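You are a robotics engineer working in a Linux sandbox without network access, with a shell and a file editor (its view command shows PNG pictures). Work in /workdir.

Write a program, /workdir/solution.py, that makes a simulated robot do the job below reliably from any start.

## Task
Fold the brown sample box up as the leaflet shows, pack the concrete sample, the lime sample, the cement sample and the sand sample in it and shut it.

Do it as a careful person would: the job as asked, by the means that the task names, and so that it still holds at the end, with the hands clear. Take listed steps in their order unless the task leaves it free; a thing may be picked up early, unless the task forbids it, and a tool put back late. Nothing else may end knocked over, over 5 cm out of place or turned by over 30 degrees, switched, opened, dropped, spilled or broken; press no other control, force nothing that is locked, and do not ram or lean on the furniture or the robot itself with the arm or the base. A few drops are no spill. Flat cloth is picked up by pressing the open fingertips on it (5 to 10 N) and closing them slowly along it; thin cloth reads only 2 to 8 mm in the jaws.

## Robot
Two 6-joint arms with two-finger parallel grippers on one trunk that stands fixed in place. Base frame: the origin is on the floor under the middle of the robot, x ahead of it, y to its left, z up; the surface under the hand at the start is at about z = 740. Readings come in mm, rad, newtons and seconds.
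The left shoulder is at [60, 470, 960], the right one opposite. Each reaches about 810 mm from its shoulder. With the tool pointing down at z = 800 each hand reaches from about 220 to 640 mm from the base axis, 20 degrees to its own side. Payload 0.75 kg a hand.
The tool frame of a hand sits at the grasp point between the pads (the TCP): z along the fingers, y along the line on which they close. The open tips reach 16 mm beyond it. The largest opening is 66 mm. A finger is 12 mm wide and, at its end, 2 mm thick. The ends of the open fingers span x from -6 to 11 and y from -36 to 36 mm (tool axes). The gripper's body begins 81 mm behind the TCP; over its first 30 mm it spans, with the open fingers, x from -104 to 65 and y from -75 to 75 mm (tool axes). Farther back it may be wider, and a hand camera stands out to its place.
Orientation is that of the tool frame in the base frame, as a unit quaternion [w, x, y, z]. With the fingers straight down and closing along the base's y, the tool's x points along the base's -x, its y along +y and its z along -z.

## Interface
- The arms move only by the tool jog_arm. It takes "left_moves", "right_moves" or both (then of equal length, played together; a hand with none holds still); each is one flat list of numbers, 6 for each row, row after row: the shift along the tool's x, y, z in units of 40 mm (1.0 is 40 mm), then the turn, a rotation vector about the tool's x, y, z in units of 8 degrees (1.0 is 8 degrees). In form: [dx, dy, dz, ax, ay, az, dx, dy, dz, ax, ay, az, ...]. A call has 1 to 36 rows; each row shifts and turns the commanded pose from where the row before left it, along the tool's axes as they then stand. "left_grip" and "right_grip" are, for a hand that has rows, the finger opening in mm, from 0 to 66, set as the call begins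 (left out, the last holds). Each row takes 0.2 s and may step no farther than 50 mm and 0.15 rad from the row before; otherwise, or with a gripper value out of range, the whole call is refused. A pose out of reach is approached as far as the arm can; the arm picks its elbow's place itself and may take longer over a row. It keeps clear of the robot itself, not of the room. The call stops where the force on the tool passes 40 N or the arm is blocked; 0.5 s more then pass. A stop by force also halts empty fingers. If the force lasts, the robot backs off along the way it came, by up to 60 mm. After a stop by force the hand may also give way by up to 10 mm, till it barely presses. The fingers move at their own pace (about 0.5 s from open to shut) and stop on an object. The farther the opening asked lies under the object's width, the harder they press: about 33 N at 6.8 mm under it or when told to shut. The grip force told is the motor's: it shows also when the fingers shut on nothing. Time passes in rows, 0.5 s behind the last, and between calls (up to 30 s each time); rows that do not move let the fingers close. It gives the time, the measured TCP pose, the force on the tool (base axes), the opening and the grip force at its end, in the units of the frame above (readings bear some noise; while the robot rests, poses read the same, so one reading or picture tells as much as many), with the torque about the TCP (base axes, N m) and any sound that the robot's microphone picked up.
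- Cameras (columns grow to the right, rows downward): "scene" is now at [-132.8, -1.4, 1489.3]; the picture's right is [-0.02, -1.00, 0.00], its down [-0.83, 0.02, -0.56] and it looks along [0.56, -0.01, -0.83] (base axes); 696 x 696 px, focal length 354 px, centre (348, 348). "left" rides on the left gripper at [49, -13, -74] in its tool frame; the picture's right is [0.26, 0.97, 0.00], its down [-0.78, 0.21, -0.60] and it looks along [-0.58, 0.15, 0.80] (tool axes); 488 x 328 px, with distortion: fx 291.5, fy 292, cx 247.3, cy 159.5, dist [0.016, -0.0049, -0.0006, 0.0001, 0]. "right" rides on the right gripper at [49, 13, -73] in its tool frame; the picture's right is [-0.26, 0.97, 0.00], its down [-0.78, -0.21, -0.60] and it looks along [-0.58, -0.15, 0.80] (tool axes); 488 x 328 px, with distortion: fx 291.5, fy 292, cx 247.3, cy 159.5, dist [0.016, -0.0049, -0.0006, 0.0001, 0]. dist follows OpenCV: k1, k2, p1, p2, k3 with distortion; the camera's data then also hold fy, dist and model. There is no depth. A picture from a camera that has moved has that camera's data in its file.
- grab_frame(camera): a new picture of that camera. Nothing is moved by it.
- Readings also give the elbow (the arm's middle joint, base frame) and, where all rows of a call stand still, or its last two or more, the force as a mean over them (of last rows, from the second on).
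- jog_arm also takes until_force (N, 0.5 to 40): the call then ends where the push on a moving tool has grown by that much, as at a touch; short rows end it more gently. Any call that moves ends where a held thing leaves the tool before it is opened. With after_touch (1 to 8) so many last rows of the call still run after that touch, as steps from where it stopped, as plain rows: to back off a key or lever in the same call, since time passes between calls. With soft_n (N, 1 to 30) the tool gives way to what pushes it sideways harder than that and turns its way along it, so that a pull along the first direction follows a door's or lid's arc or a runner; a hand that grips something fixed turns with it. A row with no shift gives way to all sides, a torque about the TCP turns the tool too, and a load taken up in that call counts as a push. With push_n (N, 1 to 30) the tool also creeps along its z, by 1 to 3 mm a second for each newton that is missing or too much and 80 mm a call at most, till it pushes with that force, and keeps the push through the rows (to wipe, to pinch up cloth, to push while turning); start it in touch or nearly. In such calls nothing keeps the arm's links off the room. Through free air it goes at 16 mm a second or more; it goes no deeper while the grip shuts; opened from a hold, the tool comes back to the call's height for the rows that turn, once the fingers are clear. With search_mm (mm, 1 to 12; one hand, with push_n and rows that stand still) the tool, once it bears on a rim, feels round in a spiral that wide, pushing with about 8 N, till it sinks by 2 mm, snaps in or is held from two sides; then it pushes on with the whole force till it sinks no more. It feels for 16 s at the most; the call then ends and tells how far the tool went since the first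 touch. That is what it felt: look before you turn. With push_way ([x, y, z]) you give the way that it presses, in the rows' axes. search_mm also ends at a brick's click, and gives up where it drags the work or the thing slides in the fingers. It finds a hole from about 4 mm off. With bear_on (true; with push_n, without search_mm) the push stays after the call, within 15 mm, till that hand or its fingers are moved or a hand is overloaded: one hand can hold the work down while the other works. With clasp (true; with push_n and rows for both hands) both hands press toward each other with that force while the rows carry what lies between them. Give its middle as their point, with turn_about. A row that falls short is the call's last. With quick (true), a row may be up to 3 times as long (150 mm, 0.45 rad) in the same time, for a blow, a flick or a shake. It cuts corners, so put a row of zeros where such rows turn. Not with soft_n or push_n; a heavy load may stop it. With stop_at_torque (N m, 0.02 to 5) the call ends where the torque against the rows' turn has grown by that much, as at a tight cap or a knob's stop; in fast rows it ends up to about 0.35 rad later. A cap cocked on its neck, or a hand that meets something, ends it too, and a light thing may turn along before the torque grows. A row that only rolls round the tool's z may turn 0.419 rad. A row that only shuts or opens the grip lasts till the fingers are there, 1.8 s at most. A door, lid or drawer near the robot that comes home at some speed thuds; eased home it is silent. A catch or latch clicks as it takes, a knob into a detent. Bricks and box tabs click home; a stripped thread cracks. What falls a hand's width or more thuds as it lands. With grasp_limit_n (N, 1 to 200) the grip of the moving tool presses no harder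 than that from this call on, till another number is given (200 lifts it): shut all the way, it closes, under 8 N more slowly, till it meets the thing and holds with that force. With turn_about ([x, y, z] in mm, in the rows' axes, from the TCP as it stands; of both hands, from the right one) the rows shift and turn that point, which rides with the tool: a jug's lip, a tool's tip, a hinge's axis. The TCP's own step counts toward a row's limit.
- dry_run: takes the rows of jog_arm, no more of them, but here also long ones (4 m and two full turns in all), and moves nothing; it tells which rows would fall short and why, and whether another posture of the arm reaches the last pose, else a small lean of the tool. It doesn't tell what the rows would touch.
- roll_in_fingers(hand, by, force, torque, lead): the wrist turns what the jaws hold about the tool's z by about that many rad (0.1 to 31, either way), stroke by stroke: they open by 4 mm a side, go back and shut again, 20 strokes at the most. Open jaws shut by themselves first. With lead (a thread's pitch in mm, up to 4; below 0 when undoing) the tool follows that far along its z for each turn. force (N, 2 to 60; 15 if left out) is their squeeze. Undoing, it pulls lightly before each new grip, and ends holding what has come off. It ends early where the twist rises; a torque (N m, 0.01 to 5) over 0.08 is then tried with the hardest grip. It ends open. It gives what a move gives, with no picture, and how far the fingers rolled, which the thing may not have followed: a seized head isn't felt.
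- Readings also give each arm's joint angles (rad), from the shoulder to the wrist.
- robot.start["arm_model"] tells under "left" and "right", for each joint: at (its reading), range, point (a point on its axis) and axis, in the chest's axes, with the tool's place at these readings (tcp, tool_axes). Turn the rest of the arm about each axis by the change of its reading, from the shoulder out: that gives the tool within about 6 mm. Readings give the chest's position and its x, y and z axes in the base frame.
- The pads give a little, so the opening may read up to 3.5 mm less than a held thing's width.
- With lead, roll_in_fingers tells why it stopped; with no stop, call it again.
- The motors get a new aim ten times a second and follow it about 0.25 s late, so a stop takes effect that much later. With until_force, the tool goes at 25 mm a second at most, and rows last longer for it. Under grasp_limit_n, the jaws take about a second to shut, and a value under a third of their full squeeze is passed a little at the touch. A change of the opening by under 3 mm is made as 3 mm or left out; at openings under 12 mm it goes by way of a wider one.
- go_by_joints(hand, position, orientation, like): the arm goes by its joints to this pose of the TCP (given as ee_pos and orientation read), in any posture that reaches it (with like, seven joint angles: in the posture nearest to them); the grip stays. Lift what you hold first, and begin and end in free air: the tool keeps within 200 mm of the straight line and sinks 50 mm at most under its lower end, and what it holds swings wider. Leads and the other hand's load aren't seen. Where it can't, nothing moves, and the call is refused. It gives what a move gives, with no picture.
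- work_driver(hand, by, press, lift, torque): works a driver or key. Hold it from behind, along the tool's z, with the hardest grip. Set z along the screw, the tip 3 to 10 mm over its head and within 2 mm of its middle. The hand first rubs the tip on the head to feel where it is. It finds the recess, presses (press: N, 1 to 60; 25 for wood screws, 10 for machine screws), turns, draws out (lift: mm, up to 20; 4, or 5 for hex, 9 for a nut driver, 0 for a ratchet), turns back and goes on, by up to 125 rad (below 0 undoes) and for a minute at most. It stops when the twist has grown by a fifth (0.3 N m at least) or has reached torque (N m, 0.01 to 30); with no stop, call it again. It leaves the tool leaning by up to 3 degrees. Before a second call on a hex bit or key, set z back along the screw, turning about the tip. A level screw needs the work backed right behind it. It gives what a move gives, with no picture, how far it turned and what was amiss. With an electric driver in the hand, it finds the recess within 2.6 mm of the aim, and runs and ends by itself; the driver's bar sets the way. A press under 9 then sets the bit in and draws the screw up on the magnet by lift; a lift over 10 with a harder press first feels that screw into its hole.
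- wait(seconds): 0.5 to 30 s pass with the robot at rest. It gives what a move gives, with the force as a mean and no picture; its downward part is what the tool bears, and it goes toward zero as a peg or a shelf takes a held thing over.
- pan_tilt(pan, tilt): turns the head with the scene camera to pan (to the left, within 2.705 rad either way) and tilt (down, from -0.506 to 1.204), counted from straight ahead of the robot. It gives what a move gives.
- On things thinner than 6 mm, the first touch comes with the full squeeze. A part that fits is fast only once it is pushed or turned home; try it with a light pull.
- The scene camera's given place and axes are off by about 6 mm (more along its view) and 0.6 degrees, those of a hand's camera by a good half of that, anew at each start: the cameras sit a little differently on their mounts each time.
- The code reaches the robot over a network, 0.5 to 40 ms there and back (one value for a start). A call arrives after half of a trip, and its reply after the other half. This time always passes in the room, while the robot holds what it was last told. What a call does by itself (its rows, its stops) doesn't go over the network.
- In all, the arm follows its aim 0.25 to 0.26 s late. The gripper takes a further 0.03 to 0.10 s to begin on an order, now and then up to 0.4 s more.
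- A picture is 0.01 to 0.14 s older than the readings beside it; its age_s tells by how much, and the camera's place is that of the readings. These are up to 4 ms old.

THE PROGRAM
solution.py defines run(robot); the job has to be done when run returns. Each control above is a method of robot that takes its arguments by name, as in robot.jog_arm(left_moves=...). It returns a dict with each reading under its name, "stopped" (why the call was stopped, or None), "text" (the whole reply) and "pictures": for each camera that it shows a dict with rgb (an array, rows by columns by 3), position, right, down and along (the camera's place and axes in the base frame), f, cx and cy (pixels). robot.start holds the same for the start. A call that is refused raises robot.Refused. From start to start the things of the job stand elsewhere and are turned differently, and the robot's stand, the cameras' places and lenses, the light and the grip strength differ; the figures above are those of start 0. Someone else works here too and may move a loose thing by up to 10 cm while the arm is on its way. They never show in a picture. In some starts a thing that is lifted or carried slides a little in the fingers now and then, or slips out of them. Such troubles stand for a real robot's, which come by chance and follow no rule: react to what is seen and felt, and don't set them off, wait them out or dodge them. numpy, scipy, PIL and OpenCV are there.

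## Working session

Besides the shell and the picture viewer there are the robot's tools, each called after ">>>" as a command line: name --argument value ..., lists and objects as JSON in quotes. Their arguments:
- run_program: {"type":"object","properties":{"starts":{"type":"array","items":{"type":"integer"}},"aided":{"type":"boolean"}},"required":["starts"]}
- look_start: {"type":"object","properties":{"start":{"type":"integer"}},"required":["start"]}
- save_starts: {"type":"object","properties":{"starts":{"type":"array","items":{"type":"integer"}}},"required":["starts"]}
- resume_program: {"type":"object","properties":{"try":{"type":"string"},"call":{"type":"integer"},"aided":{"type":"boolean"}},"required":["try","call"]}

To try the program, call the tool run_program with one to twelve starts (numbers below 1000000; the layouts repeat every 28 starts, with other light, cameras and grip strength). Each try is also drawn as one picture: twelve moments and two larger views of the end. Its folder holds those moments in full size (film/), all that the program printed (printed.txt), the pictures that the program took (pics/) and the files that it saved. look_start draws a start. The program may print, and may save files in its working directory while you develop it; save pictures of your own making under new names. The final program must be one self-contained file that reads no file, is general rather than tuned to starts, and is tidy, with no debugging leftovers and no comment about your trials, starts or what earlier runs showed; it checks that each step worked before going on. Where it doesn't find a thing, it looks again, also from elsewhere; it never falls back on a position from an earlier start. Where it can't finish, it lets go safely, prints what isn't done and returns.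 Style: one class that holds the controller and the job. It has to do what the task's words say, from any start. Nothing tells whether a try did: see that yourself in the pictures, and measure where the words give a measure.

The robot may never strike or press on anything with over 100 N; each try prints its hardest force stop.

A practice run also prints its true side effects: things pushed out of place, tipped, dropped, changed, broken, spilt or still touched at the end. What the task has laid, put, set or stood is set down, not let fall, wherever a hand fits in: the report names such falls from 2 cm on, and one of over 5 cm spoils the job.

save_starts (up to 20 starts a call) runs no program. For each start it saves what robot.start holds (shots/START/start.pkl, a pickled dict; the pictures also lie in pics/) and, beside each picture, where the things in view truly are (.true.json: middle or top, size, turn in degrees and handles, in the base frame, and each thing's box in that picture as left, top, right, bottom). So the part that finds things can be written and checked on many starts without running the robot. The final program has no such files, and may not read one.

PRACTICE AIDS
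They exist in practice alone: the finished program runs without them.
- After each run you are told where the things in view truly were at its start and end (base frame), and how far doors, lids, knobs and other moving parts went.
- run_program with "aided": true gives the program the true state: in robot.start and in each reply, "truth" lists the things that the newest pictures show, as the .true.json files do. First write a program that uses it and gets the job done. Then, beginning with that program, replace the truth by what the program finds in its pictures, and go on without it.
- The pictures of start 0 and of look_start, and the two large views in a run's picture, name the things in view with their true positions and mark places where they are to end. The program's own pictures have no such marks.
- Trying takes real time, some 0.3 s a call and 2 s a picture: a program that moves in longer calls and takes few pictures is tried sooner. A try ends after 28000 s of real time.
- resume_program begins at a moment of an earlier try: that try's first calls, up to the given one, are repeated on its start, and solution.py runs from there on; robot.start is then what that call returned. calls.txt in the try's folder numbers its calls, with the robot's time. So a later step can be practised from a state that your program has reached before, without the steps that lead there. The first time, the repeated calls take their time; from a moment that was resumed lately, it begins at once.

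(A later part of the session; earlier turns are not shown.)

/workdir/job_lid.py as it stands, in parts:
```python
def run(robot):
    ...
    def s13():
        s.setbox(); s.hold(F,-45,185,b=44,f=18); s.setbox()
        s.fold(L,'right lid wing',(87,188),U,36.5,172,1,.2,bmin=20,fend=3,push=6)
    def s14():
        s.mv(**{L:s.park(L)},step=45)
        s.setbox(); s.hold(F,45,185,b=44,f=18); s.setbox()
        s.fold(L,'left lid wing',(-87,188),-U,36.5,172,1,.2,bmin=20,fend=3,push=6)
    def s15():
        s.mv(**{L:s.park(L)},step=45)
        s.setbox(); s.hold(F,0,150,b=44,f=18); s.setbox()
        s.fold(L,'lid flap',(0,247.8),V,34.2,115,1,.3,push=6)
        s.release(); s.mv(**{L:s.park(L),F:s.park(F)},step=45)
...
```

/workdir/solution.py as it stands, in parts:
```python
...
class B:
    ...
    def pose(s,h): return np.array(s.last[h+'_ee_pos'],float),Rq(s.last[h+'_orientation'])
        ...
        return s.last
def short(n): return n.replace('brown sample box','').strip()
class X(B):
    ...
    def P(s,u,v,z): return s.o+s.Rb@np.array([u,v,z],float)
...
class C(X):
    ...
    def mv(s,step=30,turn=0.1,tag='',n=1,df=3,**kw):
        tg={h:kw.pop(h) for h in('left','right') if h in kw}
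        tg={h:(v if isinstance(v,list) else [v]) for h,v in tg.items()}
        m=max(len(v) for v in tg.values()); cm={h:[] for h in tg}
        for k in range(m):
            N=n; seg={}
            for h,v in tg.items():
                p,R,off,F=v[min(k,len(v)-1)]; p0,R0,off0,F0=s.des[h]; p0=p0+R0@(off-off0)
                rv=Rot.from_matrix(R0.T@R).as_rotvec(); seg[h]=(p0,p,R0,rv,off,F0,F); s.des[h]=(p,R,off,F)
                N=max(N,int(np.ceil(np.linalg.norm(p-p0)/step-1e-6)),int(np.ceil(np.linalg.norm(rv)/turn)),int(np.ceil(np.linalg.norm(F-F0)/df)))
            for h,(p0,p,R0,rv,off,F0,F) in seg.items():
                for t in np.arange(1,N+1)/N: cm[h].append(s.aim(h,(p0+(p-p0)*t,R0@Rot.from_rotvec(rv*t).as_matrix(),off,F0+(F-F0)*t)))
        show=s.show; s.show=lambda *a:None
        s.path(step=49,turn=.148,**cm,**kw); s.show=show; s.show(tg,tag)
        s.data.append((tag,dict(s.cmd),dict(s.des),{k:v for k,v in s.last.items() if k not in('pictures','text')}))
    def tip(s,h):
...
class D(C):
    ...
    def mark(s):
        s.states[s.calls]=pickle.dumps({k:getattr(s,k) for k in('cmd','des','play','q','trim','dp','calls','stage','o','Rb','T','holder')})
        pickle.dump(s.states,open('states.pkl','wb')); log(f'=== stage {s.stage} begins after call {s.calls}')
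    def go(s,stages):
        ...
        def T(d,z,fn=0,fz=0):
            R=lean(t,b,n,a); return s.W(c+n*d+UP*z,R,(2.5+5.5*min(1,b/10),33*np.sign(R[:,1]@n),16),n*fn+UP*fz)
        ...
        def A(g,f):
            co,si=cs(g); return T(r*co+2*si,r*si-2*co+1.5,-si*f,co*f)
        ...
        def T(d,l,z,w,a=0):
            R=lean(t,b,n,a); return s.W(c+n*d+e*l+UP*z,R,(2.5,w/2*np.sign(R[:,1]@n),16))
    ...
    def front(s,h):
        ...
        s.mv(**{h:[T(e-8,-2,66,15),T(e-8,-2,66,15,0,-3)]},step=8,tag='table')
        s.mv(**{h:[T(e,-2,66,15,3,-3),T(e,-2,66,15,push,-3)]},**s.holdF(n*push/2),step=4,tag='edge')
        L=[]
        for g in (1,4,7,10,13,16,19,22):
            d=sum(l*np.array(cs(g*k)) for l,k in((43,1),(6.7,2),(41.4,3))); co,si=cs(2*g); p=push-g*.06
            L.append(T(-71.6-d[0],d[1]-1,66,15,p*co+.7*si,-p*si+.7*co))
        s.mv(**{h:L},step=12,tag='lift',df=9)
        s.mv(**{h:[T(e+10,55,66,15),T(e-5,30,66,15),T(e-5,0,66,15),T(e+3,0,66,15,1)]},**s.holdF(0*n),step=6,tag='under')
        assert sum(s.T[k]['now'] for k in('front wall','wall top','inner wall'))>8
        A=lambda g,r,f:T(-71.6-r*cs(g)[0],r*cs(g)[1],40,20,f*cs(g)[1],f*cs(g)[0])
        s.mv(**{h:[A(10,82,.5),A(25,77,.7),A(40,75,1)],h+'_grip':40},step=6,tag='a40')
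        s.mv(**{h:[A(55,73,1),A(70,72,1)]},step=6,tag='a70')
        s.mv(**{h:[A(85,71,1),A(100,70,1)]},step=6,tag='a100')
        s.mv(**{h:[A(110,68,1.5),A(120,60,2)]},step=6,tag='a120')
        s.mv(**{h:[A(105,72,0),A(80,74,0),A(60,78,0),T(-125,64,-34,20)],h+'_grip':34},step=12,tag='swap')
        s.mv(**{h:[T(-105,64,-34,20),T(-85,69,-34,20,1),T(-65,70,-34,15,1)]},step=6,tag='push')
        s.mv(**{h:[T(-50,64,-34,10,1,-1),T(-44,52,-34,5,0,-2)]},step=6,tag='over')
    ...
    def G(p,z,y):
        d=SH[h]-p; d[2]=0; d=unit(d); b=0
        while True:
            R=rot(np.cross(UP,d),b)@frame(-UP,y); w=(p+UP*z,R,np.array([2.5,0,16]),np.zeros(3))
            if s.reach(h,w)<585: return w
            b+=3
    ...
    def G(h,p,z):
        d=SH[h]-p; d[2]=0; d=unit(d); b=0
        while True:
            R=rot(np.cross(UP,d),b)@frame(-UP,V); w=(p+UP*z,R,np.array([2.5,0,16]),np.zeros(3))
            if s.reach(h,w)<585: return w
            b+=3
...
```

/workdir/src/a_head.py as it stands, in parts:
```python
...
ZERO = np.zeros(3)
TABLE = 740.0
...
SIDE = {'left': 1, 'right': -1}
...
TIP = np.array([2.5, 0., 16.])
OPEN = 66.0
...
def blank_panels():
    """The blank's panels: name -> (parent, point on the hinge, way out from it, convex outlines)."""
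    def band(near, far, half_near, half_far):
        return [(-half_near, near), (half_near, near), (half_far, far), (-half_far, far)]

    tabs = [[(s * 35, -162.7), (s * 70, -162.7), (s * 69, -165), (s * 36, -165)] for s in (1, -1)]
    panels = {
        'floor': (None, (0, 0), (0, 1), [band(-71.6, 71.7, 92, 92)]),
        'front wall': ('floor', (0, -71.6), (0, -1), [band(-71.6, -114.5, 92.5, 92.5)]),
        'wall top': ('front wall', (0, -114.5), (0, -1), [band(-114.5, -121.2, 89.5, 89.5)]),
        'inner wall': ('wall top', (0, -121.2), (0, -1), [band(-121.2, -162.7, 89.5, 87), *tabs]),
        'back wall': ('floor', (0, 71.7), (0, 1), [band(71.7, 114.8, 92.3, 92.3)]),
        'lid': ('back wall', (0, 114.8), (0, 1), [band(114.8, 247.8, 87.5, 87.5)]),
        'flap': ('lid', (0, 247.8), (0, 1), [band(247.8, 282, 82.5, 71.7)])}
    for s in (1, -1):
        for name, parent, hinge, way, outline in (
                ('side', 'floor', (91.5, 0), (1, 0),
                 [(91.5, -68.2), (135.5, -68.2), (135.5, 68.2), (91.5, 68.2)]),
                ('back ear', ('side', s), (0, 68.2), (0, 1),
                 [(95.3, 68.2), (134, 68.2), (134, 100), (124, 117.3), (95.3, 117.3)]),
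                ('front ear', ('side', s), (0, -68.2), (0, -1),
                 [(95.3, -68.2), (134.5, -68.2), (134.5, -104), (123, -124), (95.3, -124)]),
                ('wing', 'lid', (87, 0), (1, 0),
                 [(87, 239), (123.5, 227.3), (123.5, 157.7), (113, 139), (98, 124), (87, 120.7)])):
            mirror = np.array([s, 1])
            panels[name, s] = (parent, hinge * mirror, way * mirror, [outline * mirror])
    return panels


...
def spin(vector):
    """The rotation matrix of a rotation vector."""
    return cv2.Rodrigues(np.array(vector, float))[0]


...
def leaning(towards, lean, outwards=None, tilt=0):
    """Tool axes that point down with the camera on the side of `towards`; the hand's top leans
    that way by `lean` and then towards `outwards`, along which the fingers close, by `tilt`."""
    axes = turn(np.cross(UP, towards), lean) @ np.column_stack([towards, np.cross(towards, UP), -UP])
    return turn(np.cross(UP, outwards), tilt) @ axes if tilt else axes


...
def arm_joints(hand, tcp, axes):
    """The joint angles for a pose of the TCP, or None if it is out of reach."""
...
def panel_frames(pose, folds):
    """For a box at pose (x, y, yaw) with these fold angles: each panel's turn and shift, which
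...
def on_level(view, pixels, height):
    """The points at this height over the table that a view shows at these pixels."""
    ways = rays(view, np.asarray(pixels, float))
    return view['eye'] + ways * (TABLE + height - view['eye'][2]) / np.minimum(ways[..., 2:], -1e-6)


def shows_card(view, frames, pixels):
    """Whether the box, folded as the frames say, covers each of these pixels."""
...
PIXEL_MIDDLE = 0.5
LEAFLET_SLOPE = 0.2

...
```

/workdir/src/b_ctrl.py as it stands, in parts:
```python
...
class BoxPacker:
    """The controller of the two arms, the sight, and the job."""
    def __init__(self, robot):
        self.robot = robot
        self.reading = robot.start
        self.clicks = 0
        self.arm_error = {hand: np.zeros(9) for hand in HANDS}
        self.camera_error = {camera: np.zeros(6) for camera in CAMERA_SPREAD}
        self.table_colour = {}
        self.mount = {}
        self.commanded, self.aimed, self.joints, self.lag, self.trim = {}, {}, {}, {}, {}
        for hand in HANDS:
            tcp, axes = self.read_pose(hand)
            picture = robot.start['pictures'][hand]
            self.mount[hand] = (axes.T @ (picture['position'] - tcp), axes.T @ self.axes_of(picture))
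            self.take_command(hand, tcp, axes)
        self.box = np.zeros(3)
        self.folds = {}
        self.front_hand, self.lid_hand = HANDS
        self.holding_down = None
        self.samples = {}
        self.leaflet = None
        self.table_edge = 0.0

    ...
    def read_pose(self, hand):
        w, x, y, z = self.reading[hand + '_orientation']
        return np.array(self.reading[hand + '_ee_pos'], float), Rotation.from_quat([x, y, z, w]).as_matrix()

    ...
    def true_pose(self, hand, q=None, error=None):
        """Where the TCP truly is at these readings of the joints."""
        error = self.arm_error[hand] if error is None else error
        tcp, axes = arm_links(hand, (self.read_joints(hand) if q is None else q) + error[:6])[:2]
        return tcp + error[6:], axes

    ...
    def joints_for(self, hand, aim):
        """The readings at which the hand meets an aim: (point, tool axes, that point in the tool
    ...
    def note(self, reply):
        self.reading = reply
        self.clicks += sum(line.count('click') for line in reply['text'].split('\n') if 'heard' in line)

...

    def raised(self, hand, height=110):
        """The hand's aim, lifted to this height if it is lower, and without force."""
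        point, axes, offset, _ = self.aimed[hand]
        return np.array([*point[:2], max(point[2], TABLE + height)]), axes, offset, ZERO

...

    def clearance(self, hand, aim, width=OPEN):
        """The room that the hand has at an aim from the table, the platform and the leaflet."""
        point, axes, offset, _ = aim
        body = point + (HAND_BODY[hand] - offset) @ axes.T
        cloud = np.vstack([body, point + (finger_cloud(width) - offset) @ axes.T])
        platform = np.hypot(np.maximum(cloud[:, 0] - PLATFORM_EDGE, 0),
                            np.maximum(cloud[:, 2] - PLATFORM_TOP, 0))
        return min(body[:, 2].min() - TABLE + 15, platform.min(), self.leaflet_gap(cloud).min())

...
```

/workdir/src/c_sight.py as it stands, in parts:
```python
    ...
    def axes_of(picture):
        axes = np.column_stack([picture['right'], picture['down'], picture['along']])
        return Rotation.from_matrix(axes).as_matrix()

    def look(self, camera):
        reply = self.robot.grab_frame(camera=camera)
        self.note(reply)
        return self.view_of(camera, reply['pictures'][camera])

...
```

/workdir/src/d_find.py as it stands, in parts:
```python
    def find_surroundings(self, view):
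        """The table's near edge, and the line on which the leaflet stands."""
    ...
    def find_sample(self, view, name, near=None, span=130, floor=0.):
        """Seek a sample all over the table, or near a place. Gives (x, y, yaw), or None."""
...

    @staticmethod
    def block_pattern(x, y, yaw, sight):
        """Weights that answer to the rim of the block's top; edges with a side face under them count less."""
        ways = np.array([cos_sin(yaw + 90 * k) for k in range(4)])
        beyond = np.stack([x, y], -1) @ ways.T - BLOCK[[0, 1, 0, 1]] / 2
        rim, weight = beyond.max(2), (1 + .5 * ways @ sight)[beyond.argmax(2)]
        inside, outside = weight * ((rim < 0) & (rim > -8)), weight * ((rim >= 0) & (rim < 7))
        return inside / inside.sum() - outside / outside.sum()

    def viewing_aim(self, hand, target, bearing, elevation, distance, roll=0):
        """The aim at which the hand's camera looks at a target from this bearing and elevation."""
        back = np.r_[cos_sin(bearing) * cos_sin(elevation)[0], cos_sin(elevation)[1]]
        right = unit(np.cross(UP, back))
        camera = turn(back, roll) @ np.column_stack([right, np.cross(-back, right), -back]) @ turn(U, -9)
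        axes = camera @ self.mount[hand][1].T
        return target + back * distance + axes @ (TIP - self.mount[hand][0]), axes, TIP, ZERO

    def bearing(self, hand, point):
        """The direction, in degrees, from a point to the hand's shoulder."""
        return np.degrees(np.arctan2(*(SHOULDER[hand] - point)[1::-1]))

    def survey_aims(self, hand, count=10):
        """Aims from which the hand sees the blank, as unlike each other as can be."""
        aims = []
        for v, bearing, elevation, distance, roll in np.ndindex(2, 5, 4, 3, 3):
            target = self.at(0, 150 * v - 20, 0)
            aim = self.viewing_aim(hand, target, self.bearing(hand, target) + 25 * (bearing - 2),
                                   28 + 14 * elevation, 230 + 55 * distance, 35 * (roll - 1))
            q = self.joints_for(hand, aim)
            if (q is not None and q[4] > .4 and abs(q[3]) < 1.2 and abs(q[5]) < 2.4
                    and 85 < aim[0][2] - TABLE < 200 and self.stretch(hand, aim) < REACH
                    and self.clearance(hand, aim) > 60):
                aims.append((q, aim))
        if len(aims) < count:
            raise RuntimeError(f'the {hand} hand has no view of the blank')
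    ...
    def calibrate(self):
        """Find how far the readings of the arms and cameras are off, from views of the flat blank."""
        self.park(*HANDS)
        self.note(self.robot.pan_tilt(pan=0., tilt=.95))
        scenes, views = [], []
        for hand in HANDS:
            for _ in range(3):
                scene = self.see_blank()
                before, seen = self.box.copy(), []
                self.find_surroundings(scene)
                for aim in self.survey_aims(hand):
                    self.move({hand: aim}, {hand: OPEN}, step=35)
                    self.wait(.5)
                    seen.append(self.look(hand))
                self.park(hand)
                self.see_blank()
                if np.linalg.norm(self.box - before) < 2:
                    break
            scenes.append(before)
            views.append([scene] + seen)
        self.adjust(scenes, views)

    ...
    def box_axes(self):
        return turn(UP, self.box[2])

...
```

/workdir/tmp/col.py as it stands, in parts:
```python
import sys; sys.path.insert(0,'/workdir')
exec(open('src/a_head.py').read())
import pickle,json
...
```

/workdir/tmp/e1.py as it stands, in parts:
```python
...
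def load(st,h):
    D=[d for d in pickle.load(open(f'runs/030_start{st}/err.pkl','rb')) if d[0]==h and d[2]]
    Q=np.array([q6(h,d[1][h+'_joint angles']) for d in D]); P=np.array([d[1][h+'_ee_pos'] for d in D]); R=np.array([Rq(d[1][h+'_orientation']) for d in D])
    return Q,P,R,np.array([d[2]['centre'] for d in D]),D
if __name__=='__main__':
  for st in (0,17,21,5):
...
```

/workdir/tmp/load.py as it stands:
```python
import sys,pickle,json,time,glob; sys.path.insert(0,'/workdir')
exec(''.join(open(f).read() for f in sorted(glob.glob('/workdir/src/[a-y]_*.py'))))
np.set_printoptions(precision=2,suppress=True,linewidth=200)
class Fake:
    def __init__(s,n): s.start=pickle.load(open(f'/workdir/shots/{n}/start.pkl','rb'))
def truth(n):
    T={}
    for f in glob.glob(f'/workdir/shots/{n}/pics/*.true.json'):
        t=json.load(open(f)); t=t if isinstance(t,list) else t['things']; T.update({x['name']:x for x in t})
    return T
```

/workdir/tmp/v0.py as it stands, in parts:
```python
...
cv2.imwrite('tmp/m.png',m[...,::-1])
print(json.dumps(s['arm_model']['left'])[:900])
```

```bash
cd /workdir && cat > dev.py <<'E'


# ======================================================== dev harness
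import pickle, traceback, time
np.set_printoptions(precision=1, suppress=True, linewidth=220)
LOG = []
def log(*a):
    LOG.append(' '.join(str(x) for x in a)); open('log.txt', 'w').write('\n'.join(LOG) + '\n')
def short(n): return n.replace('brown sample box', '').strip()
ABBR = {'left side': 'S-', 'right side': 'S+', 'left back ear': 'BE-', 'right back ear': 'BE+', 'left front ear': 'FE-', 'right front ear': 'FE+',
        'front wall': 'fw', 'wall top': 'wt', 'inner wall': 'iw', 'back wall': 'bw', 'lid': 'lid', 'left lid wing': 'W-', 'right lid wing': 'W+', 'lid flap': 'fl'}
class Dev(BoxPacker):
    def __init__(s, robot):
        s.calls = 0; s.stage = 0; s.T = {}; s.seen = {}; s.shown = {}; s.quiet = False; s.tag = ''
        class Cnt:
            def __getattr__(_, k):
                f = getattr(robot, k)
                if not callable(f): return f
                def g(**kw): s.calls += 1; return f(**kw)
                return g
        super().__init__(Cnt())
        if 'STATE' in globals(): s.__dict__.update(pickle.loads(STATE))
        s.states = {}; s.pics = []; s.note(robot.start)
    def note(s, r):
        super().note(r); s.seen = {short(t['name']): t for t in r.get('truth', [])}; s.T.update(s.seen)
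    def state(s):
        o = ''
        if '' in s.T:
            t = s.T['']; b = (*t['centre'][:2], t['yaw'], t['tilt'])
            if s.shown.get('b') is None or np.abs(np.array(b) - s.shown['b']).max() > .6: o += f"box({b[0]:.0f},{b[1]:.0f},{b[2]:.1f},t{b[3]:.0f}) "; s.shown['b'] = np.array(b)
        for n, t in s.seen.items():
            if 'now' in t and abs(t['now'] - s.shown.get(n, 0)) > .9: o += f"{ABBR[n]}={t['now']:.0f} "; s.shown[n] = t['now']
        return o + ' '.join(l for l in s.reading['text'].split('\n') if 'heard' in l) + (s.reading['stopped'] or '')
    def show(s, hands):
        o = f"[{s.reading['clock']:.0f}] {s.tag} "; B = s.box_axes(); I = lambda v: '(' + ','.join(f'{x:.0f}' for x in np.round(v) + 0) + ')'
        for h in hands:
            p, R = s.true_pose(h); a = s.aimed[h]; at = p + R @ a[2]
            o += f"{h[0]}{I(B.T @ (at - s.at(0, 0, 0)))}e{I(B.T @ (at - a[0]))}"
            if s.reading[h + '_width'] < 64: o += f"w{s.reading[h + '_width']:.0f}"
            if a[3].any(): o += f"F{I(B.T @ s.reading[h + '_contact_force'])}"
            o += ' '
        log(o + s.state()); s.tag = ''
    def move(s, paths, *a, **k):
        import sys
        s.tag = s.tag or f'{sys._getframe(1).f_code.co_name}'
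        try: super().move(paths, *a, **k)
        finally:
            if not s.quiet: s.show(paths)
            s.tag = ''
    def wait(s, t):
        super().wait(t)
        if not s.quiet and t > 1: log(f'wait{t}', s.state())
    def view_of(s, c, p):
        v = super().view_of(c, p); s.pics.append((c, p, {k: x for k, x in s.reading.items() if k not in ('pictures', 'text')}, s.calls, s.box.copy(), dict(s.folds), dict(s.T))); return v
    def track(s, views, free=(), **k):
        r = super().track(views, free, **k)
        if not s.quiet: log('track', [v['camera'] for v in views], f'{r:.2f}', s.box, ' '.join(f'{n}={s.folds[n]:.0f}' for n in free), s.state())
        return r
    def go(s, steps):
        try:
            for i, f in enumerate(steps + [None]):
                if i < s.stage: continue
                s.stage = i
                s.states[i] = (s.calls, pickle.dumps({k: v for k, v in s.__dict__.items() if k not in ('robot', 'reading', 'states', 'pics')}))
                log(f'=== stage {i} after call {s.calls}')
                if f: f()
        except Exception: log(traceback.format_exc()[-900:])
        finally: pickle.dump(s.states, open('states.pkl', 'wb')); pickle.dump(s.pics, open('pics.pkl', 'wb'))
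E
cat > mk.py <<'E'
import sys,pickle,glob
src=''.join(open(f).read() for f in sorted(glob.glob('src/[a-y]_*.py')))+open('dev.py').read()
if len(sys.argv)>2:
    S=pickle.load(open(f'runs/{sys.argv[1]}/states.pkl','rb')); c,b=S[int(sys.argv[2])]; src+=f'STATE={b!r}\n'; print('resume at call',c)
open('solution.py','w').write(src+open('job.py').read()); compile(open('solution.py').read(),'s','exec')
E
cat > lg.sh <<'E'
#!/bin/bash
# lg.sh [n] [start]: last n lines of the newest log (of that start)
cd /workdir; cat ${D:-$(ls -d runs/*_start${2:-*} | tail -1)}/log.txt | sed 's/  */ /g' | tail -n ${1:-100}
E
cat > job.py <<'E'
def run(robot):
    s=Dev(robot)
    def cal():
        s.quiet=True
        try: s.calibrate()
        finally: log('shares',np.round(s.shares,1))
        for h in HANDS: log(h,s.arm_error[h]*np.r_[[1000]*6,1,1,1],s.camera_error[h]*np.r_[1,1,1,[1000]*3])
        log('scene',s.camera_error['scene']*np.r_[1,1,1,[1000]*3],'box',s.box,s.state())
        v=s.look('scene'); s.find_surroundings(v); log(s.table_edge,s.leaflet)
        for k in SAMPLES:
            p=s.find_sample(v,k); log(k,p,s.score,s.T.get(k,{}).get('centre'))
    s.go([cal])
E
python3 mk.py
```

```text
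(no output)
```

>>> run_program --starts '[0,17,5,1]' --aided true

```text
start 0: the program ran to its end; ended at 9 s after 6 calls; force stops 0; side effects: none; picture: runs/031_start0/film.png
truly, at the start (base frame, mm): brown sample box middle [389.0, -81.0, 741.0], turned -6.0 degrees; concrete sample middle [363.0, -315.0, 754.0], turned 24.0 degrees; brown sample box inside top [390.0, -79.0, 743.0], turned -6.0 degrees; lime sample middle [431.0, 248.0, 756.0], turned 72.0 degrees; cement sample middle [579.0, -413.0, 756.0], turned -174.0 degrees; sand sample middle [308.0, 218.0, 756.0], turned -118.0 degrees; brown sample box back wall middle [399.0, 12.0, 741.0], turned to -0.0 degrees (shut 90.0, open 0.0); brown sample box lid middle [407.0, 100.0, 741.0], turned to 0.0 degrees (shut 90.0, open 0.0); brown sample box left back ear middle [286.0, 23.0, 741.0], turned to 0.0 degrees (shut 90.0, open 0.0); brown sample box left lid wing middle [305.0, 113.0, 741.0], turned to 0.0 degrees (shut 90.0, open 0.0); brown sample box inner wall middle [375.0, -223.0, 741.0], turned to 0.0 degrees (shut 90.0, open 0.0); brown sample box wall top middle [378.0, -198.0, 741.0], turned to -0.0 degrees (shut 90.0, open 0.0); brown sample box front wall middle [380.0, -174.0, 741.0], turned to -0.0 degrees (shut 90.0, open 0.0); brown sample box left front ear middle [268.0, -164.0, 741.0], turned to -0.0 degrees (shut 90.0, open 0.0); brown sample box left side middle [277.0, -70.0, 741.0], turned to 0.0 degrees (shut 90.0, open 0.0); brown sample box lid flap middle [416.0, 183.0, 741.0], turned to 0.0 degrees (shut 90.0, open 0.0)
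truly, at the end (base frame, mm): brown sample box middle [389.0, -81.0, 741.0], turned -6.0 degrees; concrete sample middle [363.0, -315.0, 754.0], turned 24.0 degrees; brown sample box inside top [390.0, -79.0, 743.0], turned -6.0 degrees; lime sample middle [431.0, 248.0, 756.0], turned 72.0 degrees; cement sample middle [579.0, -413.0, 756.0], turned -174.0 degrees; sand sample middle [308.0, 218.0, 756.0], turned -118.0 degrees; brown sample box back wall middle [399.0, 12.0, 741.0], turned to -0.0 degrees (shut 90.0, open 0.0); brown sample box right back ear middle [511.0, 0.0, 741.0], turned to 0.0 degrees (shut 90.0, open 0.0); brown sample box right side middle [502.0, -92.0, 741.0], turned to 0.0 degrees (shut 90.0, open 0.0); brown sample box lid middle [407.0, 100.0, 741.0], turned to 0.0 degrees (shut 90.0, open 0.0); brown sample box left back ear middle [286.0, 23.0, 741.0], turned to 0.0 degrees (shut 90.0, open 0.0); brown sample box left side middle [277.0, -70.0, 741.0], turned to 0.0 degrees (shut 90.0, open 0.0); brown sample box right lid wing middle [510.0, 92.0, 741.0], turned to 0.0 degrees (shut 90.0, open 0.0); brown sample box front wall middle [380.0, -174.0, 741.0], turned to -0.0 degrees (shut 90.0, open 0.0); brown sample box left lid wing middle [305.0, 113.0, 741.0], turned to 0.0 degrees (shut 90.0, open 0.0); brown sample box wall top middle [378.0, -198.0, 741.0], turned to -0.0 degrees (shut 90.0, open 0.0)
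truly, parts that move: brown sample box back wall turns from 90 (shut) to 0 (open) degrees: -0 at the start, -0 to -0 on the way, -0 at the end; brown sample box lid turns from 90 (shut) to 0 (open) degrees: 0 at the start, 0 to 0 on the way, 0 at the end; brown sample box left back ear turns from 90 (shut) to 0 (open) degrees: 0 at the start, 0 to 0 on the way, 0 at the end; brown sample box left lid wing turns from 90 (shut) to 0 (open) degrees: 0 at the start, 0 to 0 on the way, 0 at the end; brown sample box inner wall turns from 90 (shut) to 0 (open) degrees: 0 at the start, 0 to 0 on the way, 0 at the end; brown sample box wall top turns from 90 (shut) to 0 (open) degrees: -0 at the start, -0 to -0 on the way, -0 at the end; brown sample box front wall turns from 90 (shut) to 0 (open) degrees: -0 at the start, -0 to -0 on the way, -0 at the end; brown sample box left front ear turns from 90 (shut) to 0 (open) degrees: -0 at the start, -0 to -0 on the way, -0 at the end

start 17: the program ran to its end; ended at 9 s after 6 calls; force stops 0; side effects: none; picture: runs/031_start17/film.png
truly, at the start (base frame, mm): brown sample box middle [391.0, 48.0, 741.0], turned 176.0 degrees; concrete sample middle [378.0, -331.0, 754.0], turned 176.0 degrees; brown sample box inside top [391.0, 46.0, 743.0], turned 176.0 degrees; lime sample middle [557.0, 234.0, 756.0], turned 34.0 degrees; cement sample middle [508.0, -288.0, 756.0], turned -67.0 degrees; sand sample middle [570.0, 377.0, 756.0], turned -175.0 degrees; brown sample box lid middle [377.0, -133.0, 741.0], turned to 0.0 degrees (shut 90.0, open 0.0); brown sample box lid flap middle [371.0, -216.0, 741.0], turned to 0.0 degrees (shut 90.0, open 0.0); brown sample box wall top middle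 [400.0, 166.0, 741.0], turned to -0.0 degrees (shut 90.0, open 0.0); brown sample box inner wall middle [402.0, 190.0, 741.0], turned to 0.0 degrees (shut 90.0, open 0.0); brown sample box front wall middle [398.0, 141.0, 741.0], turned to -0.0 degrees (shut 90.0, open 0.0); brown sample box left lid wing middle [480.0, -143.0, 741.0], turned to 0.0 degrees (shut 90.0, open 0.0); brown sample box right front ear middle [285.0, 152.0, 741.0], turned to -0.0 degrees (shut 90.0, open 0.0); brown sample box right lid wing middle [274.0, -128.0, 741.0], turned to 0.0 degrees (shut 90.0, open 0.0); brown sample box back wall middle [384.0, -45.0, 741.0], turned to -0.0 degrees (shut 90.0, open 0.0); brown sample box left front ear middle [511.0, 135.0, 741.0], turned to -0.0 degrees (shut 90.0, open 0.0)
truly, at the end (base frame, mm): brown sample box middle [391.0, 48.0, 741.0], turned 176.0 degrees; concrete sample middle [378.0, -331.0, 754.0], turned 176.0 degrees; brown sample box inside top [391.0, 46.0, 743.0], turned 176.0 degrees; lime sample middle [557.0, 234.0, 756.0], turned 34.0 degrees; cement sample middle [508.0, -288.0, 756.0], turned -67.0 degrees; sand sample middle [570.0, 377.0, 756.0], turned -175.0 degrees; brown sample box back wall middle [384.0, -45.0, 741.0], turned to -0.0 degrees (shut 90.0, open 0.0); brown sample box right back ear middle [271.0, -36.0, 741.0], turned to 0.0 degrees (shut 90.0, open 0.0); brown sample box lid middle [377.0, -133.0, 741.0], turned to 0.0 degrees (shut 90.0, open 0.0); brown sample box left back ear middle [496.0, -53.0, 741.0], turned to 0.0 degrees (shut 90.0, open 0.0); brown sample box right side middle [278.0, 57.0, 741.0], turned to 0.0 degrees (shut 90.0, open 0.0); brown sample box left side middle [504.0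, 40.0, 741.0], turned to 0.0 degrees (shut 90.0, open 0.0); brown sample box right lid wing middle [274.0, -128.0, 741.0], turned to 0.0 degrees (shut 90.0, open 0.0); brown sample box left lid wing middle [480.0, -143.0, 741.0], turned to 0.0 degrees (shut 90.0, open 0.0); brown sample box front wall middle [398.0, 141.0, 741.0], turned to -0.0 degrees (shut 90.0, open 0.0); brown sample box wall top middle [400.0, 166.0, 741.0], turned to -0.0 degrees (shut 90.0, open 0.0)
truly, parts that move: brown sample box lid turns from 90 (shut) to 0 (open) degrees: 0 at the start, 0 to 0 on the way, 0 at the end; brown sample box lid flap turns from 90 (shut) to 0 (open) degrees: 0 at the start, 0 to 0 on the way, 0 at the end; brown sample box wall top turns from 90 (shut) to 0 (open) degrees: -0 at the start, -0 to -0 on the way, -0 at the end; brown sample box inner wall turns from 90 (shut) to 0 (open) degrees: 0 at the start, 0 to 0 on the way, 0 at the end; brown sample box front wall turns from 90 (shut) to 0 (open) degrees: -0 at the start, -0 to -0 on the way, -0 at the end; brown sample box left lid wing turns from 90 (shut) to 0 (open) degrees: 0 at the start, 0 to 0 on the way, 0 at the end; brown sample box right front ear turns from 90 (shut) to 0 (open) degrees: -0 at the start, -0 to -0 on the way, -0 at the end; brown sample box right lid wing turns from 90 (shut) to 0 (open) degrees: 0 at the start, 0 to 0 on the way, 0 at the end

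start 5: the program ran to its end; ended at 10 s after 6 calls; force stops 0; side effects: none; picture: runs/031_start5/film.png
truly, at the start (base frame, mm): brown sample box middle [423.0, 128.0, 741.0], turned -33.0 degrees; concrete sample middle [335.0, -249.0, 754.0], turned 118.0 degrees; brown sample box inside top [424.0, 129.0, 743.0], turned -33.0 degrees; lime sample middle [375.0, 376.0, 756.0], turned 17.0 degrees; cement sample middle [535.0, -200.0, 756.0], turned 91.0 degrees; sand sample middle [521.0, 431.0, 756.0], turned 110.0 degrees; brown sample box inner wall middle [345.0, 8.0, 741.0], turned to 0.0 degrees (shut 90.0, open 0.0); brown sample box wall top middle [359.0, 29.0, 741.0], turned to -0.0 degrees (shut 90.0, open 0.0); brown sample box left back ear middle [378.0, 267.0, 741.0], turned to 0.0 degrees (shut 90.0, open 0.0); brown sample box front wall middle [372.0, 50.0, 741.0], turned to -0.0 degrees (shut 90.0, open 0.0); brown sample box left side middle [328.0, 189.0, 741.0], turned to 0.0 degrees (shut 90.0, open 0.0); brown sample box right front ear middle [466.0, -13.0, 741.0], turned to -0.0 degrees (shut 90.0, open 0.0); brown sample box left lid wing middle [436.0, 339.0, 741.0], turned to 0.0 degrees (shut 90.0, open 0.0); brown sample box back wall middle [474.0, 206.0, 741.0], turned to -0.0 degrees (shut 90.0, open 0.0); brown sample box left front ear middle [276.0, 109.0, 741.0], turned to -0.0 degrees (shut 90.0, open 0.0); brown sample box lid middle [521.0, 280.0, 741.0], turned to 0.0 degrees (shut 90.0, open 0.0)
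truly, at the end (base frame, mm): brown sample box middle [423.0, 128.0, 741.0], turned -33.0 degrees; concrete sample middle [335.0, -249.0, 754.0], turned 118.0 degrees; brown sample box inside top [424.0, 129.0, 743.0], turned -33.0 degrees; lime sample middle [375.0, 376.0, 756.0], turned 17.0 degrees; cement sample middle [535.0, -200.0, 756.0], turned 91.0 degrees; sand sample middle [521.0, 431.0, 756.0], turned 110.0 degrees; brown sample box back wall middle [474.0, 206.0, 741.0], turned to -0.0 degrees (shut 90.0, open 0.0); brown sample box left side middle [328.0, 189.0, 741.0], turned to 0.0 degrees (shut 90.0, open 0.0); brown sample box left back ear middle [378.0, 267.0, 741.0], turned to 0.0 degrees (shut 90.0, open 0.0); brown sample box front wall middle [372.0, 50.0, 741.0], turned to -0.0 degrees (shut 90.0, open 0.0); brown sample box left front ear middle [276.0, 109.0, 741.0], turned to -0.0 degrees (shut 90.0, open 0.0); brown sample box lid middle [521.0, 280.0, 741.0], turned to 0.0 degrees (shut 90.0, open 0.0); brown sample box right side middle [518.0, 67.0, 741.0], turned to 0.0 degrees (shut 90.0, open 0.0); brown sample box wall top middle [359.0, 29.0, 741.0], turned to -0.0 degrees (shut 90.0, open 0.0); brown sample box left lid wing middle [436.0, 339.0, 741.0], turned to 0.0 degrees (shut 90.0, open 0.0); brown sample box right back ear middle [568.0, 144.0, 741.0], turned to 0.0 degrees (shut 90.0, open 0.0)
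truly, parts that move: brown sample box inner wall turns from 90 (shut) to 0 (open) degrees: 0 at the start, 0 to 0 on the way, 0 at the end; brown sample box wall top turns from 90 (shut) to 0 (open) degrees: -0 at the start, -0 to -0 on the way, -0 at the end; brown sample box left back ear turns from 90 (shut) to 0 (open) degrees: 0 at the start, 0 to 0 on the way, 0 at the end; brown sample box front wall turns from 90 (shut) to 0 (open) degrees: -0 at the start, -0 to -0 on the way, -0 at the end; brown sample box left side turns from 90 (shut) to 0 (open) degrees: 0 at the start, 0 to 0 on the way, 0 at the end; brown sample box right front ear turns from 90 (shut) to 0 (open) degrees: -0 at the start, -0 to -0 on the way, -0 at the end; brown sample box left lid wing turns from 90 (shut) to 0 (open) degrees: 0 at the start, 0 to 0 on the way, 0 at the end; brown sample box back wall turns from 90 (shut) to 0 (open) degrees: -0 at the start, -0 to -0 on the way, -0 at the end

start 1: the program ran to its end; ended at 9 s after 6 calls; force stops 0; side effects: none; picture: runs/031_start1/film.png
truly, at the start (base frame, mm): brown sample box middle [339.0, 13.0, 741.0], turned -172.0 degrees; concrete sample middle [426.0, -399.0, 754.0], turned -64.0 degrees; brown sample box inside top [339.0, 11.0, 743.0], turned -172.0 degrees; lime sample middle [482.0, 200.0, 756.0], turned 79.0 degrees; cement sample middle [499.0, -310.0, 756.0], turned 121.0 degrees; sand sample middle [489.0, 318.0, 756.0], turned -123.0 degrees; brown sample box front wall middle [326.0, 105.0, 741.0], turned to -0.0 degrees (shut 90.0, open 0.0); brown sample box wall top middle [322.0, 130.0, 741.0], turned to -0.0 degrees (shut 90.0, open 0.0); brown sample box inner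 wall middle [319.0, 154.0, 741.0], turned to 0.0 degrees (shut 90.0, open 0.0); brown sample box left front ear middle [437.0, 123.0, 741.0], turned to -0.0 degrees (shut 90.0, open 0.0); brown sample box right front ear middle [214.0, 92.0, 741.0], turned to -0.0 degrees (shut 90.0, open 0.0); brown sample box left side middle [451.0, 29.0, 741.0], turned to 0.0 degrees (shut 90.0, open 0.0); brown sample box right side middle [227.0, -3.0, 741.0], turned to 0.0 degrees (shut 90.0, open 0.0); brown sample box right back ear middle [240.0, -95.0, 741.0], turned to 0.0 degrees (shut 90.0, open 0.0); brown sample box right lid wing middle [262.0, -184.0, 741.0], turned to 0.0 degrees (shut 90.0, open 0.0); brown sample box back wall middle [352.0, -79.0, 741.0], turned to -0.0 degrees (shut 90.0, open 0.0)
truly, at the end (base frame, mm): brown sample box middle [339.0, 13.0, 741.0], turned -172.0 degrees; concrete sample middle [426.0, -399.0, 754.0], turned -64.0 degrees; brown sample box inside top [339.0, 11.0, 743.0], turned -172.0 degrees; lime sample middle [482.0, 200.0, 756.0], turned 79.0 degrees; cement sample middle [499.0, -310.0, 756.0], turned 121.0 degrees; sand sample middle [489.0, 318.0, 756.0], turned -123.0 degrees; brown sample box back wall middle [352.0, -79.0, 741.0], turned to -0.0 degrees (shut 90.0, open 0.0); brown sample box left back ear middle [464.0, -63.0, 741.0], turned to 0.0 degrees (shut 90.0, open 0.0); brown sample box left side middle [451.0, 29.0, 741.0], turned to 0.0 degrees (shut 90.0, open 0.0); brown sample box lid middle [364.0, -167.0, 741.0], turned to 0.0 degrees (shut 90.0, open 0.0); brown sample box right back ear middle [240.0, -95.0, 741.0], turned to 0.0 degrees (shut 90.0, open 0.0); brown sample box left lid wing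 middle [467.0, -155.0, 741.0], turned to 0.0 degrees (shut 90.0, open 0.0); brown sample box right side middle [227.0, -3.0, 741.0], turned to 0.0 degrees (shut 90.0, open 0.0); brown sample box front wall middle [326.0, 105.0, 741.0], turned to -0.0 degrees (shut 90.0, open 0.0); brown sample box right lid wing middle [262.0, -184.0, 741.0], turned to 0.0 degrees (shut 90.0, open 0.0); brown sample box wall top middle [322.0, 130.0, 741.0], turned to -0.0 degrees (shut 90.0, open 0.0)
truly, parts that move: brown sample box front wall turns from 90 (shut) to 0 (open) degrees: -0 at the start, -0 to -0 on the way, -0 at the end; brown sample box wall top turns from 90 (shut) to 0 (open) degrees: -0 at the start, -0 to -0 on the way, -0 at the end; brown sample box inner wall turns from 90 (shut) to 0 (open) degrees: 0 at the start, 0 to 0 on the way, 0 at the end; brown sample box left front ear turns from 90 (shut) to 0 (open) degrees: -0 at the start, -0 to -0 on the way, -0 at the end; brown sample box right front ear turns from 90 (shut) to 0 (open) degrees: -0 at the start, -0 to -0 on the way, -0 at the end; brown sample box left side turns from 90 (shut) to 0 (open) degrees: 0 at the start, 0 to 0 on the way, 0 at the end; brown sample box right side turns from 90 (shut) to 0 (open) degrees: 0 at the start, 0 to 0 on the way, 0 at the end; brown sample box right back ear turns from 90 (shut) to 0 (open) degrees: 0 at the start, 0 to 0 on the way, 0 at the end
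```

```bash
cd /workdir && ./lg.sh 30 0; cat runs/031_start0/calls.txt | cut -c1-150; python3 - <<'E'
import pickle,numpy as np,cv2
ims=[pickle.load(open(f'/workdir/runs/031_start{n}/pics.pkl','rb'))[0][1]['rgb'][100:480] for n in (0,17,5,1)]
cv2.imwrite('/workdir/tmp/m.png',np.vstack([np.hstack(ims[:2]),np.hstack(ims[2:])])[...,::-1])
E
```

```text
=== stage 0 after call 0
 v = super().view_of(c, p); s.pics.append((c, p, {k: x for k, x in s.reading.items() if k not in ('pictures', 'text')}, s.calls, s.box.copy(), dict(s.folds), dict(s.T))); return v
 File "solution.py", line 443, in view_of
 'q': self.read_joints(camera) if camera in HANDS else None,
 ~~~~~~~~~~~~~~~~^^^^^^^^
 File "solution.py", line 288, in read_joints
 angles, s = self.reading[hand + '_joint angles'], -SIDE[hand]
 ~~~~~~~~~~~~^^^^^^^^^^^^^^^^^^^^^^^^
KeyError: 'left_joint angles'

During handling of the above exception, another exception occurred:

Traceback (most recent call last):
 File "solution.py", line 777, in go
 if f: f()
 ~^^
 File "solution.py", line 785, in cal
 finally: log('shares',np.round(s.shares,1))
 ^^^^^^^^
AttributeError: 'Dev' object has no attribute 'shares'. Did you mean: 'states'?

1 3.0 s jog_arm
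2 4.0 s pan_tilt
3 4.0 s grab_frame
4 8.3 s jog_arm
5 9.3 s wait
6 9.3 s grab_frame
```

View /workdir/tmp/m.png

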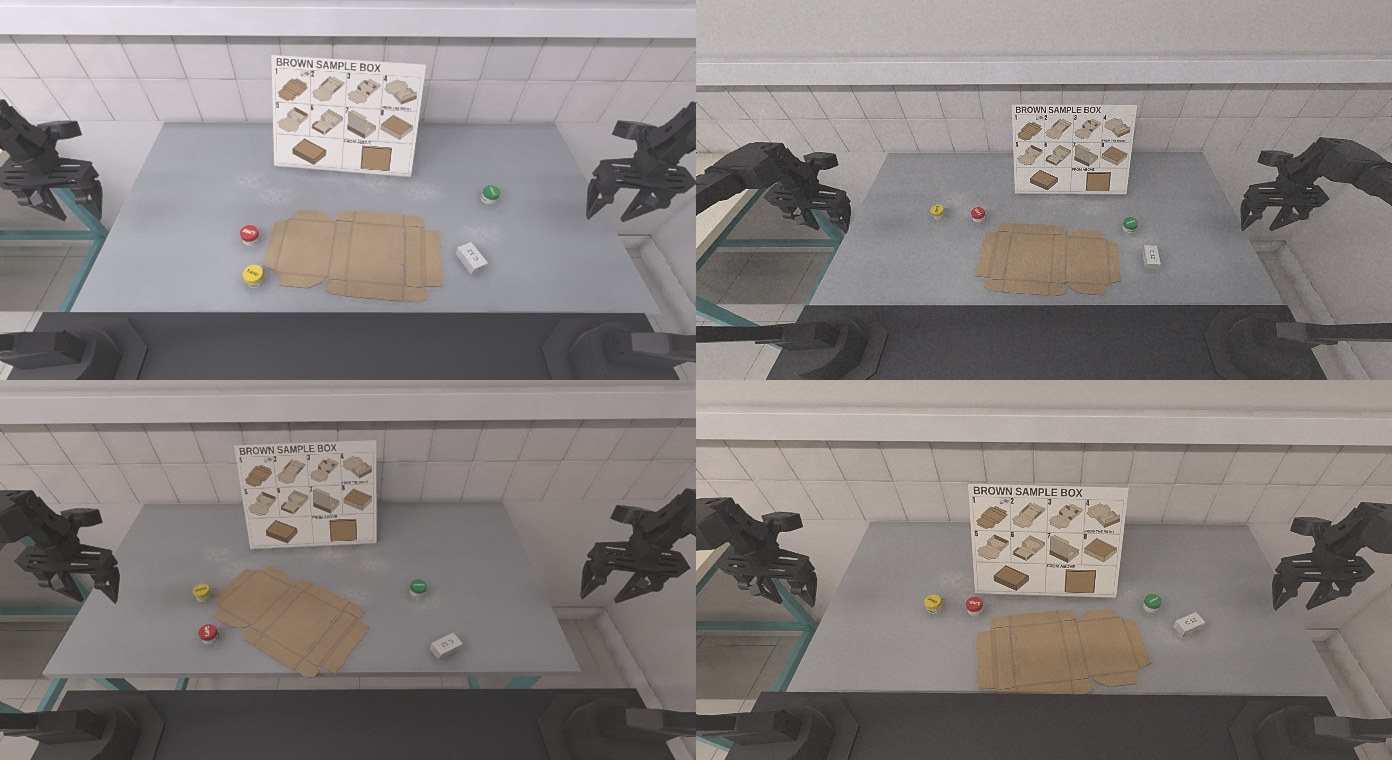

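```bash
cd /workdir && python3 - <<'E'
s=open('src/b_ctrl.py').read()
s=s.replace("        self.reading = reply\n","        self.reading = {**self.reading, **reply}\n")
open('src/b_ctrl.py','w').write(s)
E
cat > tmp/t4.py <<'E'
exec(open('/workdir/tmp/load.py').read())
for n,C in((0,[(272,155),(426,164),(274,268),(412,276)]),(17,[(316,205),(440,205),(319,293),(431,294)])):
    b=BoxPacker(Fake(n)); P=pickle.load(open(f'runs/031_start{n}/pics.pkl','rb')); v=b.view_of('scene',P[0][1]); b.find_surroundings(v); print(b.leaflet,b.table_edge)
    B=on_level(v,C[2:],0); w=np.linalg.norm(B[0]-B[1])
    for z in range(200,400,5):
        T=on_level(v,C[:2],z)
        if np.linalg.norm(T[0]-T[1])<w: print(w,z,T.mean(0)-B.mean(0)); break
    for k in SAMPLES: print(b.find_sample(v,k),round(b.score,2),truth(n)[k]['centre'])
E
python3 tmp/t4.py
cat > mock.py <<'E'
"""offline stand-in: perfect arms, flat-colour pictures of what the program believes"""
import sys,pickle,json,glob,os,io,contextlib
os.chdir('/workdir/tmp'); G={}; exec(open('/workdir/solution.py').read(),G); globals().update({k:v for k,v in G.items() if not k.startswith('__')})
def truth(n):
    T={}
    for f in glob.glob(f'/workdir/shots/{n}/pics/*.true.json'):
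        t=json.load(open(f)); t=t if isinstance(t,list) else t['things']; T.update({x['name']:x for x in t})
    return T
class Mock:
    class Refused(Exception): pass
    def __init__(s,n):
        s.start=pickle.load(open(f'/workdir/shots/{n}/start.pkl','rb')); s.T=truth(n); s.t=0; s.b=None; s.n=n
        s.r={k:v for k,v in s.start.items() if k not in('pictures','arm_model')}; s.r['text']=''
        b=G['BoxPacker'](s); s.pose=dict(b.commanded); s.mount=b.mount; s.calls=0
    def reply(s):
        for h,(p,R) in s.pose.items():
            q=arm_joints(h,p,R); assert q is not None,('unreach',h,p); k=-SIDE[h]; x,y,z,w=Rotation.from_matrix(R).as_quat()
            s.r.update({h+'_ee_pos':list(p),h+'_orientation':[w,x,y,z],h+'_joint angles':[k*q[0],q[1],0,q[2],k*q[3],q[4],k*q[5]]})
        s.r['clock']=s.t; s.calls+=1; return dict(s.r)
    def jog_arm(s,**k):
        for h in HANDS:
            if h+'_moves' not in k: assert h+'_grip' not in k; continue
            M=np.reshape(k[h+'_moves'],(-1,6)); assert len(M)<=36; p,R=s.pose[h]
            for m in M:
                assert np.linalg.norm(m[:3])*40<=50 and np.radians(np.linalg.norm(m[3:])*8)<=.15
                p=p+R@m[:3]*40; R=R@spin(np.radians(m[3:]*8))
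            s.pose[h]=p,R
            if h+'_grip' in k: assert 0<=k[h+'_grip']<=66; s.r[h+'_width']=k[h+'_grip']
        s.t+=len(M)*.2+.5; return s.reply()
    def wait(s,seconds): assert .5<=seconds<=30; s.t+=seconds; return s.reply()
    def pan_tilt(s,pan,tilt): return s.reply()
    def go_by_joints(s,hand,position,orientation,like=None):
        w,x,y,z=orientation; s.pose[hand]=np.array(position),Rotation.from_quat([x,y,z,w]).as_matrix(); return s.reply()
    def grab_frame(s,camera):
        c=dict(s.start['pictures'][camera])
        if camera!='scene':
            p,R=s.pose[camera]; c['position']=p+R@s.mount[camera][0]; A=R@s.mount[camera][1]; c.update(right=A[:,0],down=A[:,1],along=A[:,2]); c.pop('dist',0)
        v=dict(eye=c['position'],axes=G['BoxPacker'].axes_of(c),focal=np.array([c['f'],c.get('fy',c['f'])]),centre=np.array([c['cx'],c['cy']])-.5)
        H,W=c['rgb'].shape[:2]; px=np.stack(np.meshgrid(np.arange(W),np.arange(H)),-1).reshape(-1,2).astype(float); t=s.T['brown sample box']
        im=np.full((H*W,3),140,np.uint8); P=on_level(v,px,0); im[(P[:,0]>640)&(P[:,0]<1100)&(abs(P[:,1])<210)]=200
        im[shows_card(v,panel_frames([*t['centre'][:2],t['yaw']],{}),px)]=(155,135,108); c['rgb']=im.reshape(H,W,3)
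        return {'pictures':{camera:c},'text':'','stopped':None}
if __name__=='__main__':
    for n in map(int,sys.argv[1:]):
        G['LOG'].clear(); G['run'](Mock(n)); print('\n'.join(G['LOG'][-int(os.environ.get('N',12)):]))
E
python3 mk.py; time python3 mock.py 0
```

```text
(array([705.02,  22.  , 740.  ]), array([0.11, 0.99, 0.  ]), np.float64(221.366498951783)) 227.0
427.2294248569646 265 [155.26 -16.83 265.  ]
[ 365. -309.   24.] 0.7 [363.0, -315.0, 754.0]
[437. 255.   0.] 0.58 [431.0, 248.0, 756.0]
[ 581. -405.    0.] 0.59 [579.0, -413.0, 756.0]
[311. 225.   0.] 0.82 [308.0, 218.0, 756.0]
(array([ 659.23, -102.  ,  740.  ]), array([0.02, 1.  , 0.  ]), np.float64(216.03436988762567)) 212.0
414.77830475373577 250 [155.9    0.23 250.  ]
[ 362. -330.  176.] 0.7 [378.0, -331.0, 754.0]
[533. 222.   0.] 0.62 [557.0, 234.0, 756.0]
[ 488. -285.    0.] 0.63 [508.0, -288.0, 756.0]
[545. 363.   0.] 0.75 [570.0, 377.0, 756.0]
=== stage 0 after call 0
Traceback (most recent call last):
  File "<string>", line 784, in cal
  File "<string>", line 667, in calibrate
  File "<string>", line 757, in move
  File "<string>", line 353, in move
  File "<string>", line 324, in command_for
RuntimeError: the left hand cannot reach [341. -17. 889.]

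During handling of the above exception, another exception occurred:

Traceback (most recent call last):
  File "<string>", line 777, in go
  File "<string>", line 785, in cal
AttributeError: 'Dev' object has no attribute 'shares'. Did you mean: 'states'?

real	0m1.140s
user	0m1.858s
sys	0m0.164s
```

```bash
cd /workdir && python3 - <<'E'
s=open('src/b_ctrl.py').read()
a=s.index("    def raised(self"); b=s.index("    def clearance(")
s=s[:a]+'''    @staticmethod
    def above(aim, height=110):
        """An aim lifted to this height if it is lower, and without its force."""
        point, axes, offset, _ = aim
        return np.array([*point[:2], max(point[2], TABLE + height)]), axes, offset, ZERO

    def way_between(self, hand, start, end):
        """Aims along which the joints turn evenly from one aim to another, with no dip between."""
        ends = [self.joints_for(hand, aim) for aim in (start, end)]
        if ends[0] is None or ends[1] is None:
            raise RuntimeError(f'the {hand} hand cannot reach {end[0].round()}')
        way, low = [], (start[0] + start[1] @ (end[2] - start[2]))[2]
        for t in np.linspace(0, 1, int(abs(ends[1] - ends[0]).max() / .2) + 2)[1:]:
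            tcp, axes = self.true_pose(hand, ends[0] + (ends[1] - ends[0]) * t)
            way.append(self.above((tcp + axes @ end[2], axes, end[2], ZERO), low + (end[0][2] - low) * t - TABLE))
        return way

    def travel(self, aims, grip=None, height=110, step=45):
        """Lift the hands to this height and take them over their aims."""
        paths = {}
        for hand, aim in aims.items():
            self.trim[hand] = np.zeros(6)
            start = self.above(self.aimed[hand], height)
            paths[hand] = [start] + self.way_between(hand, start, self.above(aim, height))
        self.move(paths, grip, step)

    def park(self, *hands):
        """Take the hands to their own sides, out of the scene camera's way."""
        rests = {hand: (np.array([310., SIDE[hand] * 500, 975.]), leaning(-U, 0), TIP, ZERO) for hand in hands}
        rests = {hand: aim for hand, aim in rests.items() if np.linalg.norm(aim[0] - self.aimed[hand][0]) > 40}
        if rests:
            self.travel(rests)

'''+s[b:]
open('src/b_ctrl.py','w').write(s)
s=open('src/d_find.py').read()
s=s.replace("self.move({hand: aim}, {hand: OPEN}, step=35)","self.travel({hand: aim}, {hand: OPEN}, height=80)")
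open('src/d_find.py','w').write(s)
s=open('src/a_head.py').read().replace("LEAFLET_SLOPE = 0.2","LEAFLET_SLOPE = 0.5"); open('src/a_head.py','w').write(s)
s=open('job.py').read().replace("""        try: s.calibrate()
        finally: log('shares',np.round(s.shares,1))""","""        s.calibrate(); log('shares',np.round(s.shares,1)); log('doubt',s.doubt[6:15]*np.r_[[1000]*6,1,1,1])"""); open('job.py','w').write(s)
E
python3 mk.py; time python3 mock.py 0; N=1 python3 mock.py 5 17 1
```

```text
=== stage 0 after call 0
shares [1. 1. 1. 1. 1. 1. 1. 1. 1. 1. 1. 1. 1. 1. 1. 1. 1. 1. 1. 1. 1. 1.]
doubt [5.  1.1 1.  0.3 0.4 6.9 3.4 2.7 0.5]
left [-0.  -0.2  0.3  0.1 -0.1 -0.1  0.  -0.  -0.1] [ 0.   0.  -0.1  0.1 -0.1 -0.1]
right [ 0.2  0.  -0.   0.  -0.  -0.   0.1 -0.1  0. ] [ 0.   0.   0.   0.1 -0.1 -0.1]
scene [-0.2  0.4  0.1  0.4  0.3  0. ] box [389. -81.  -6.] 
170.0 (array([640.3,   0. , 740. ]), array([0., 1., 0.]), np.float64(218.00186746471988))
concrete sample None 0.14535361528396606 None
lime sample None 0.0 None
cement sample None 0.0 None
sand sample None 0.0 None
=== stage 1 after call 83
=== stage 1 after call 77
=== stage 1 after call 83
=== stage 1 after call 81
real	0m7.289s
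user	0m11.586s
sys	0m0.535s
```

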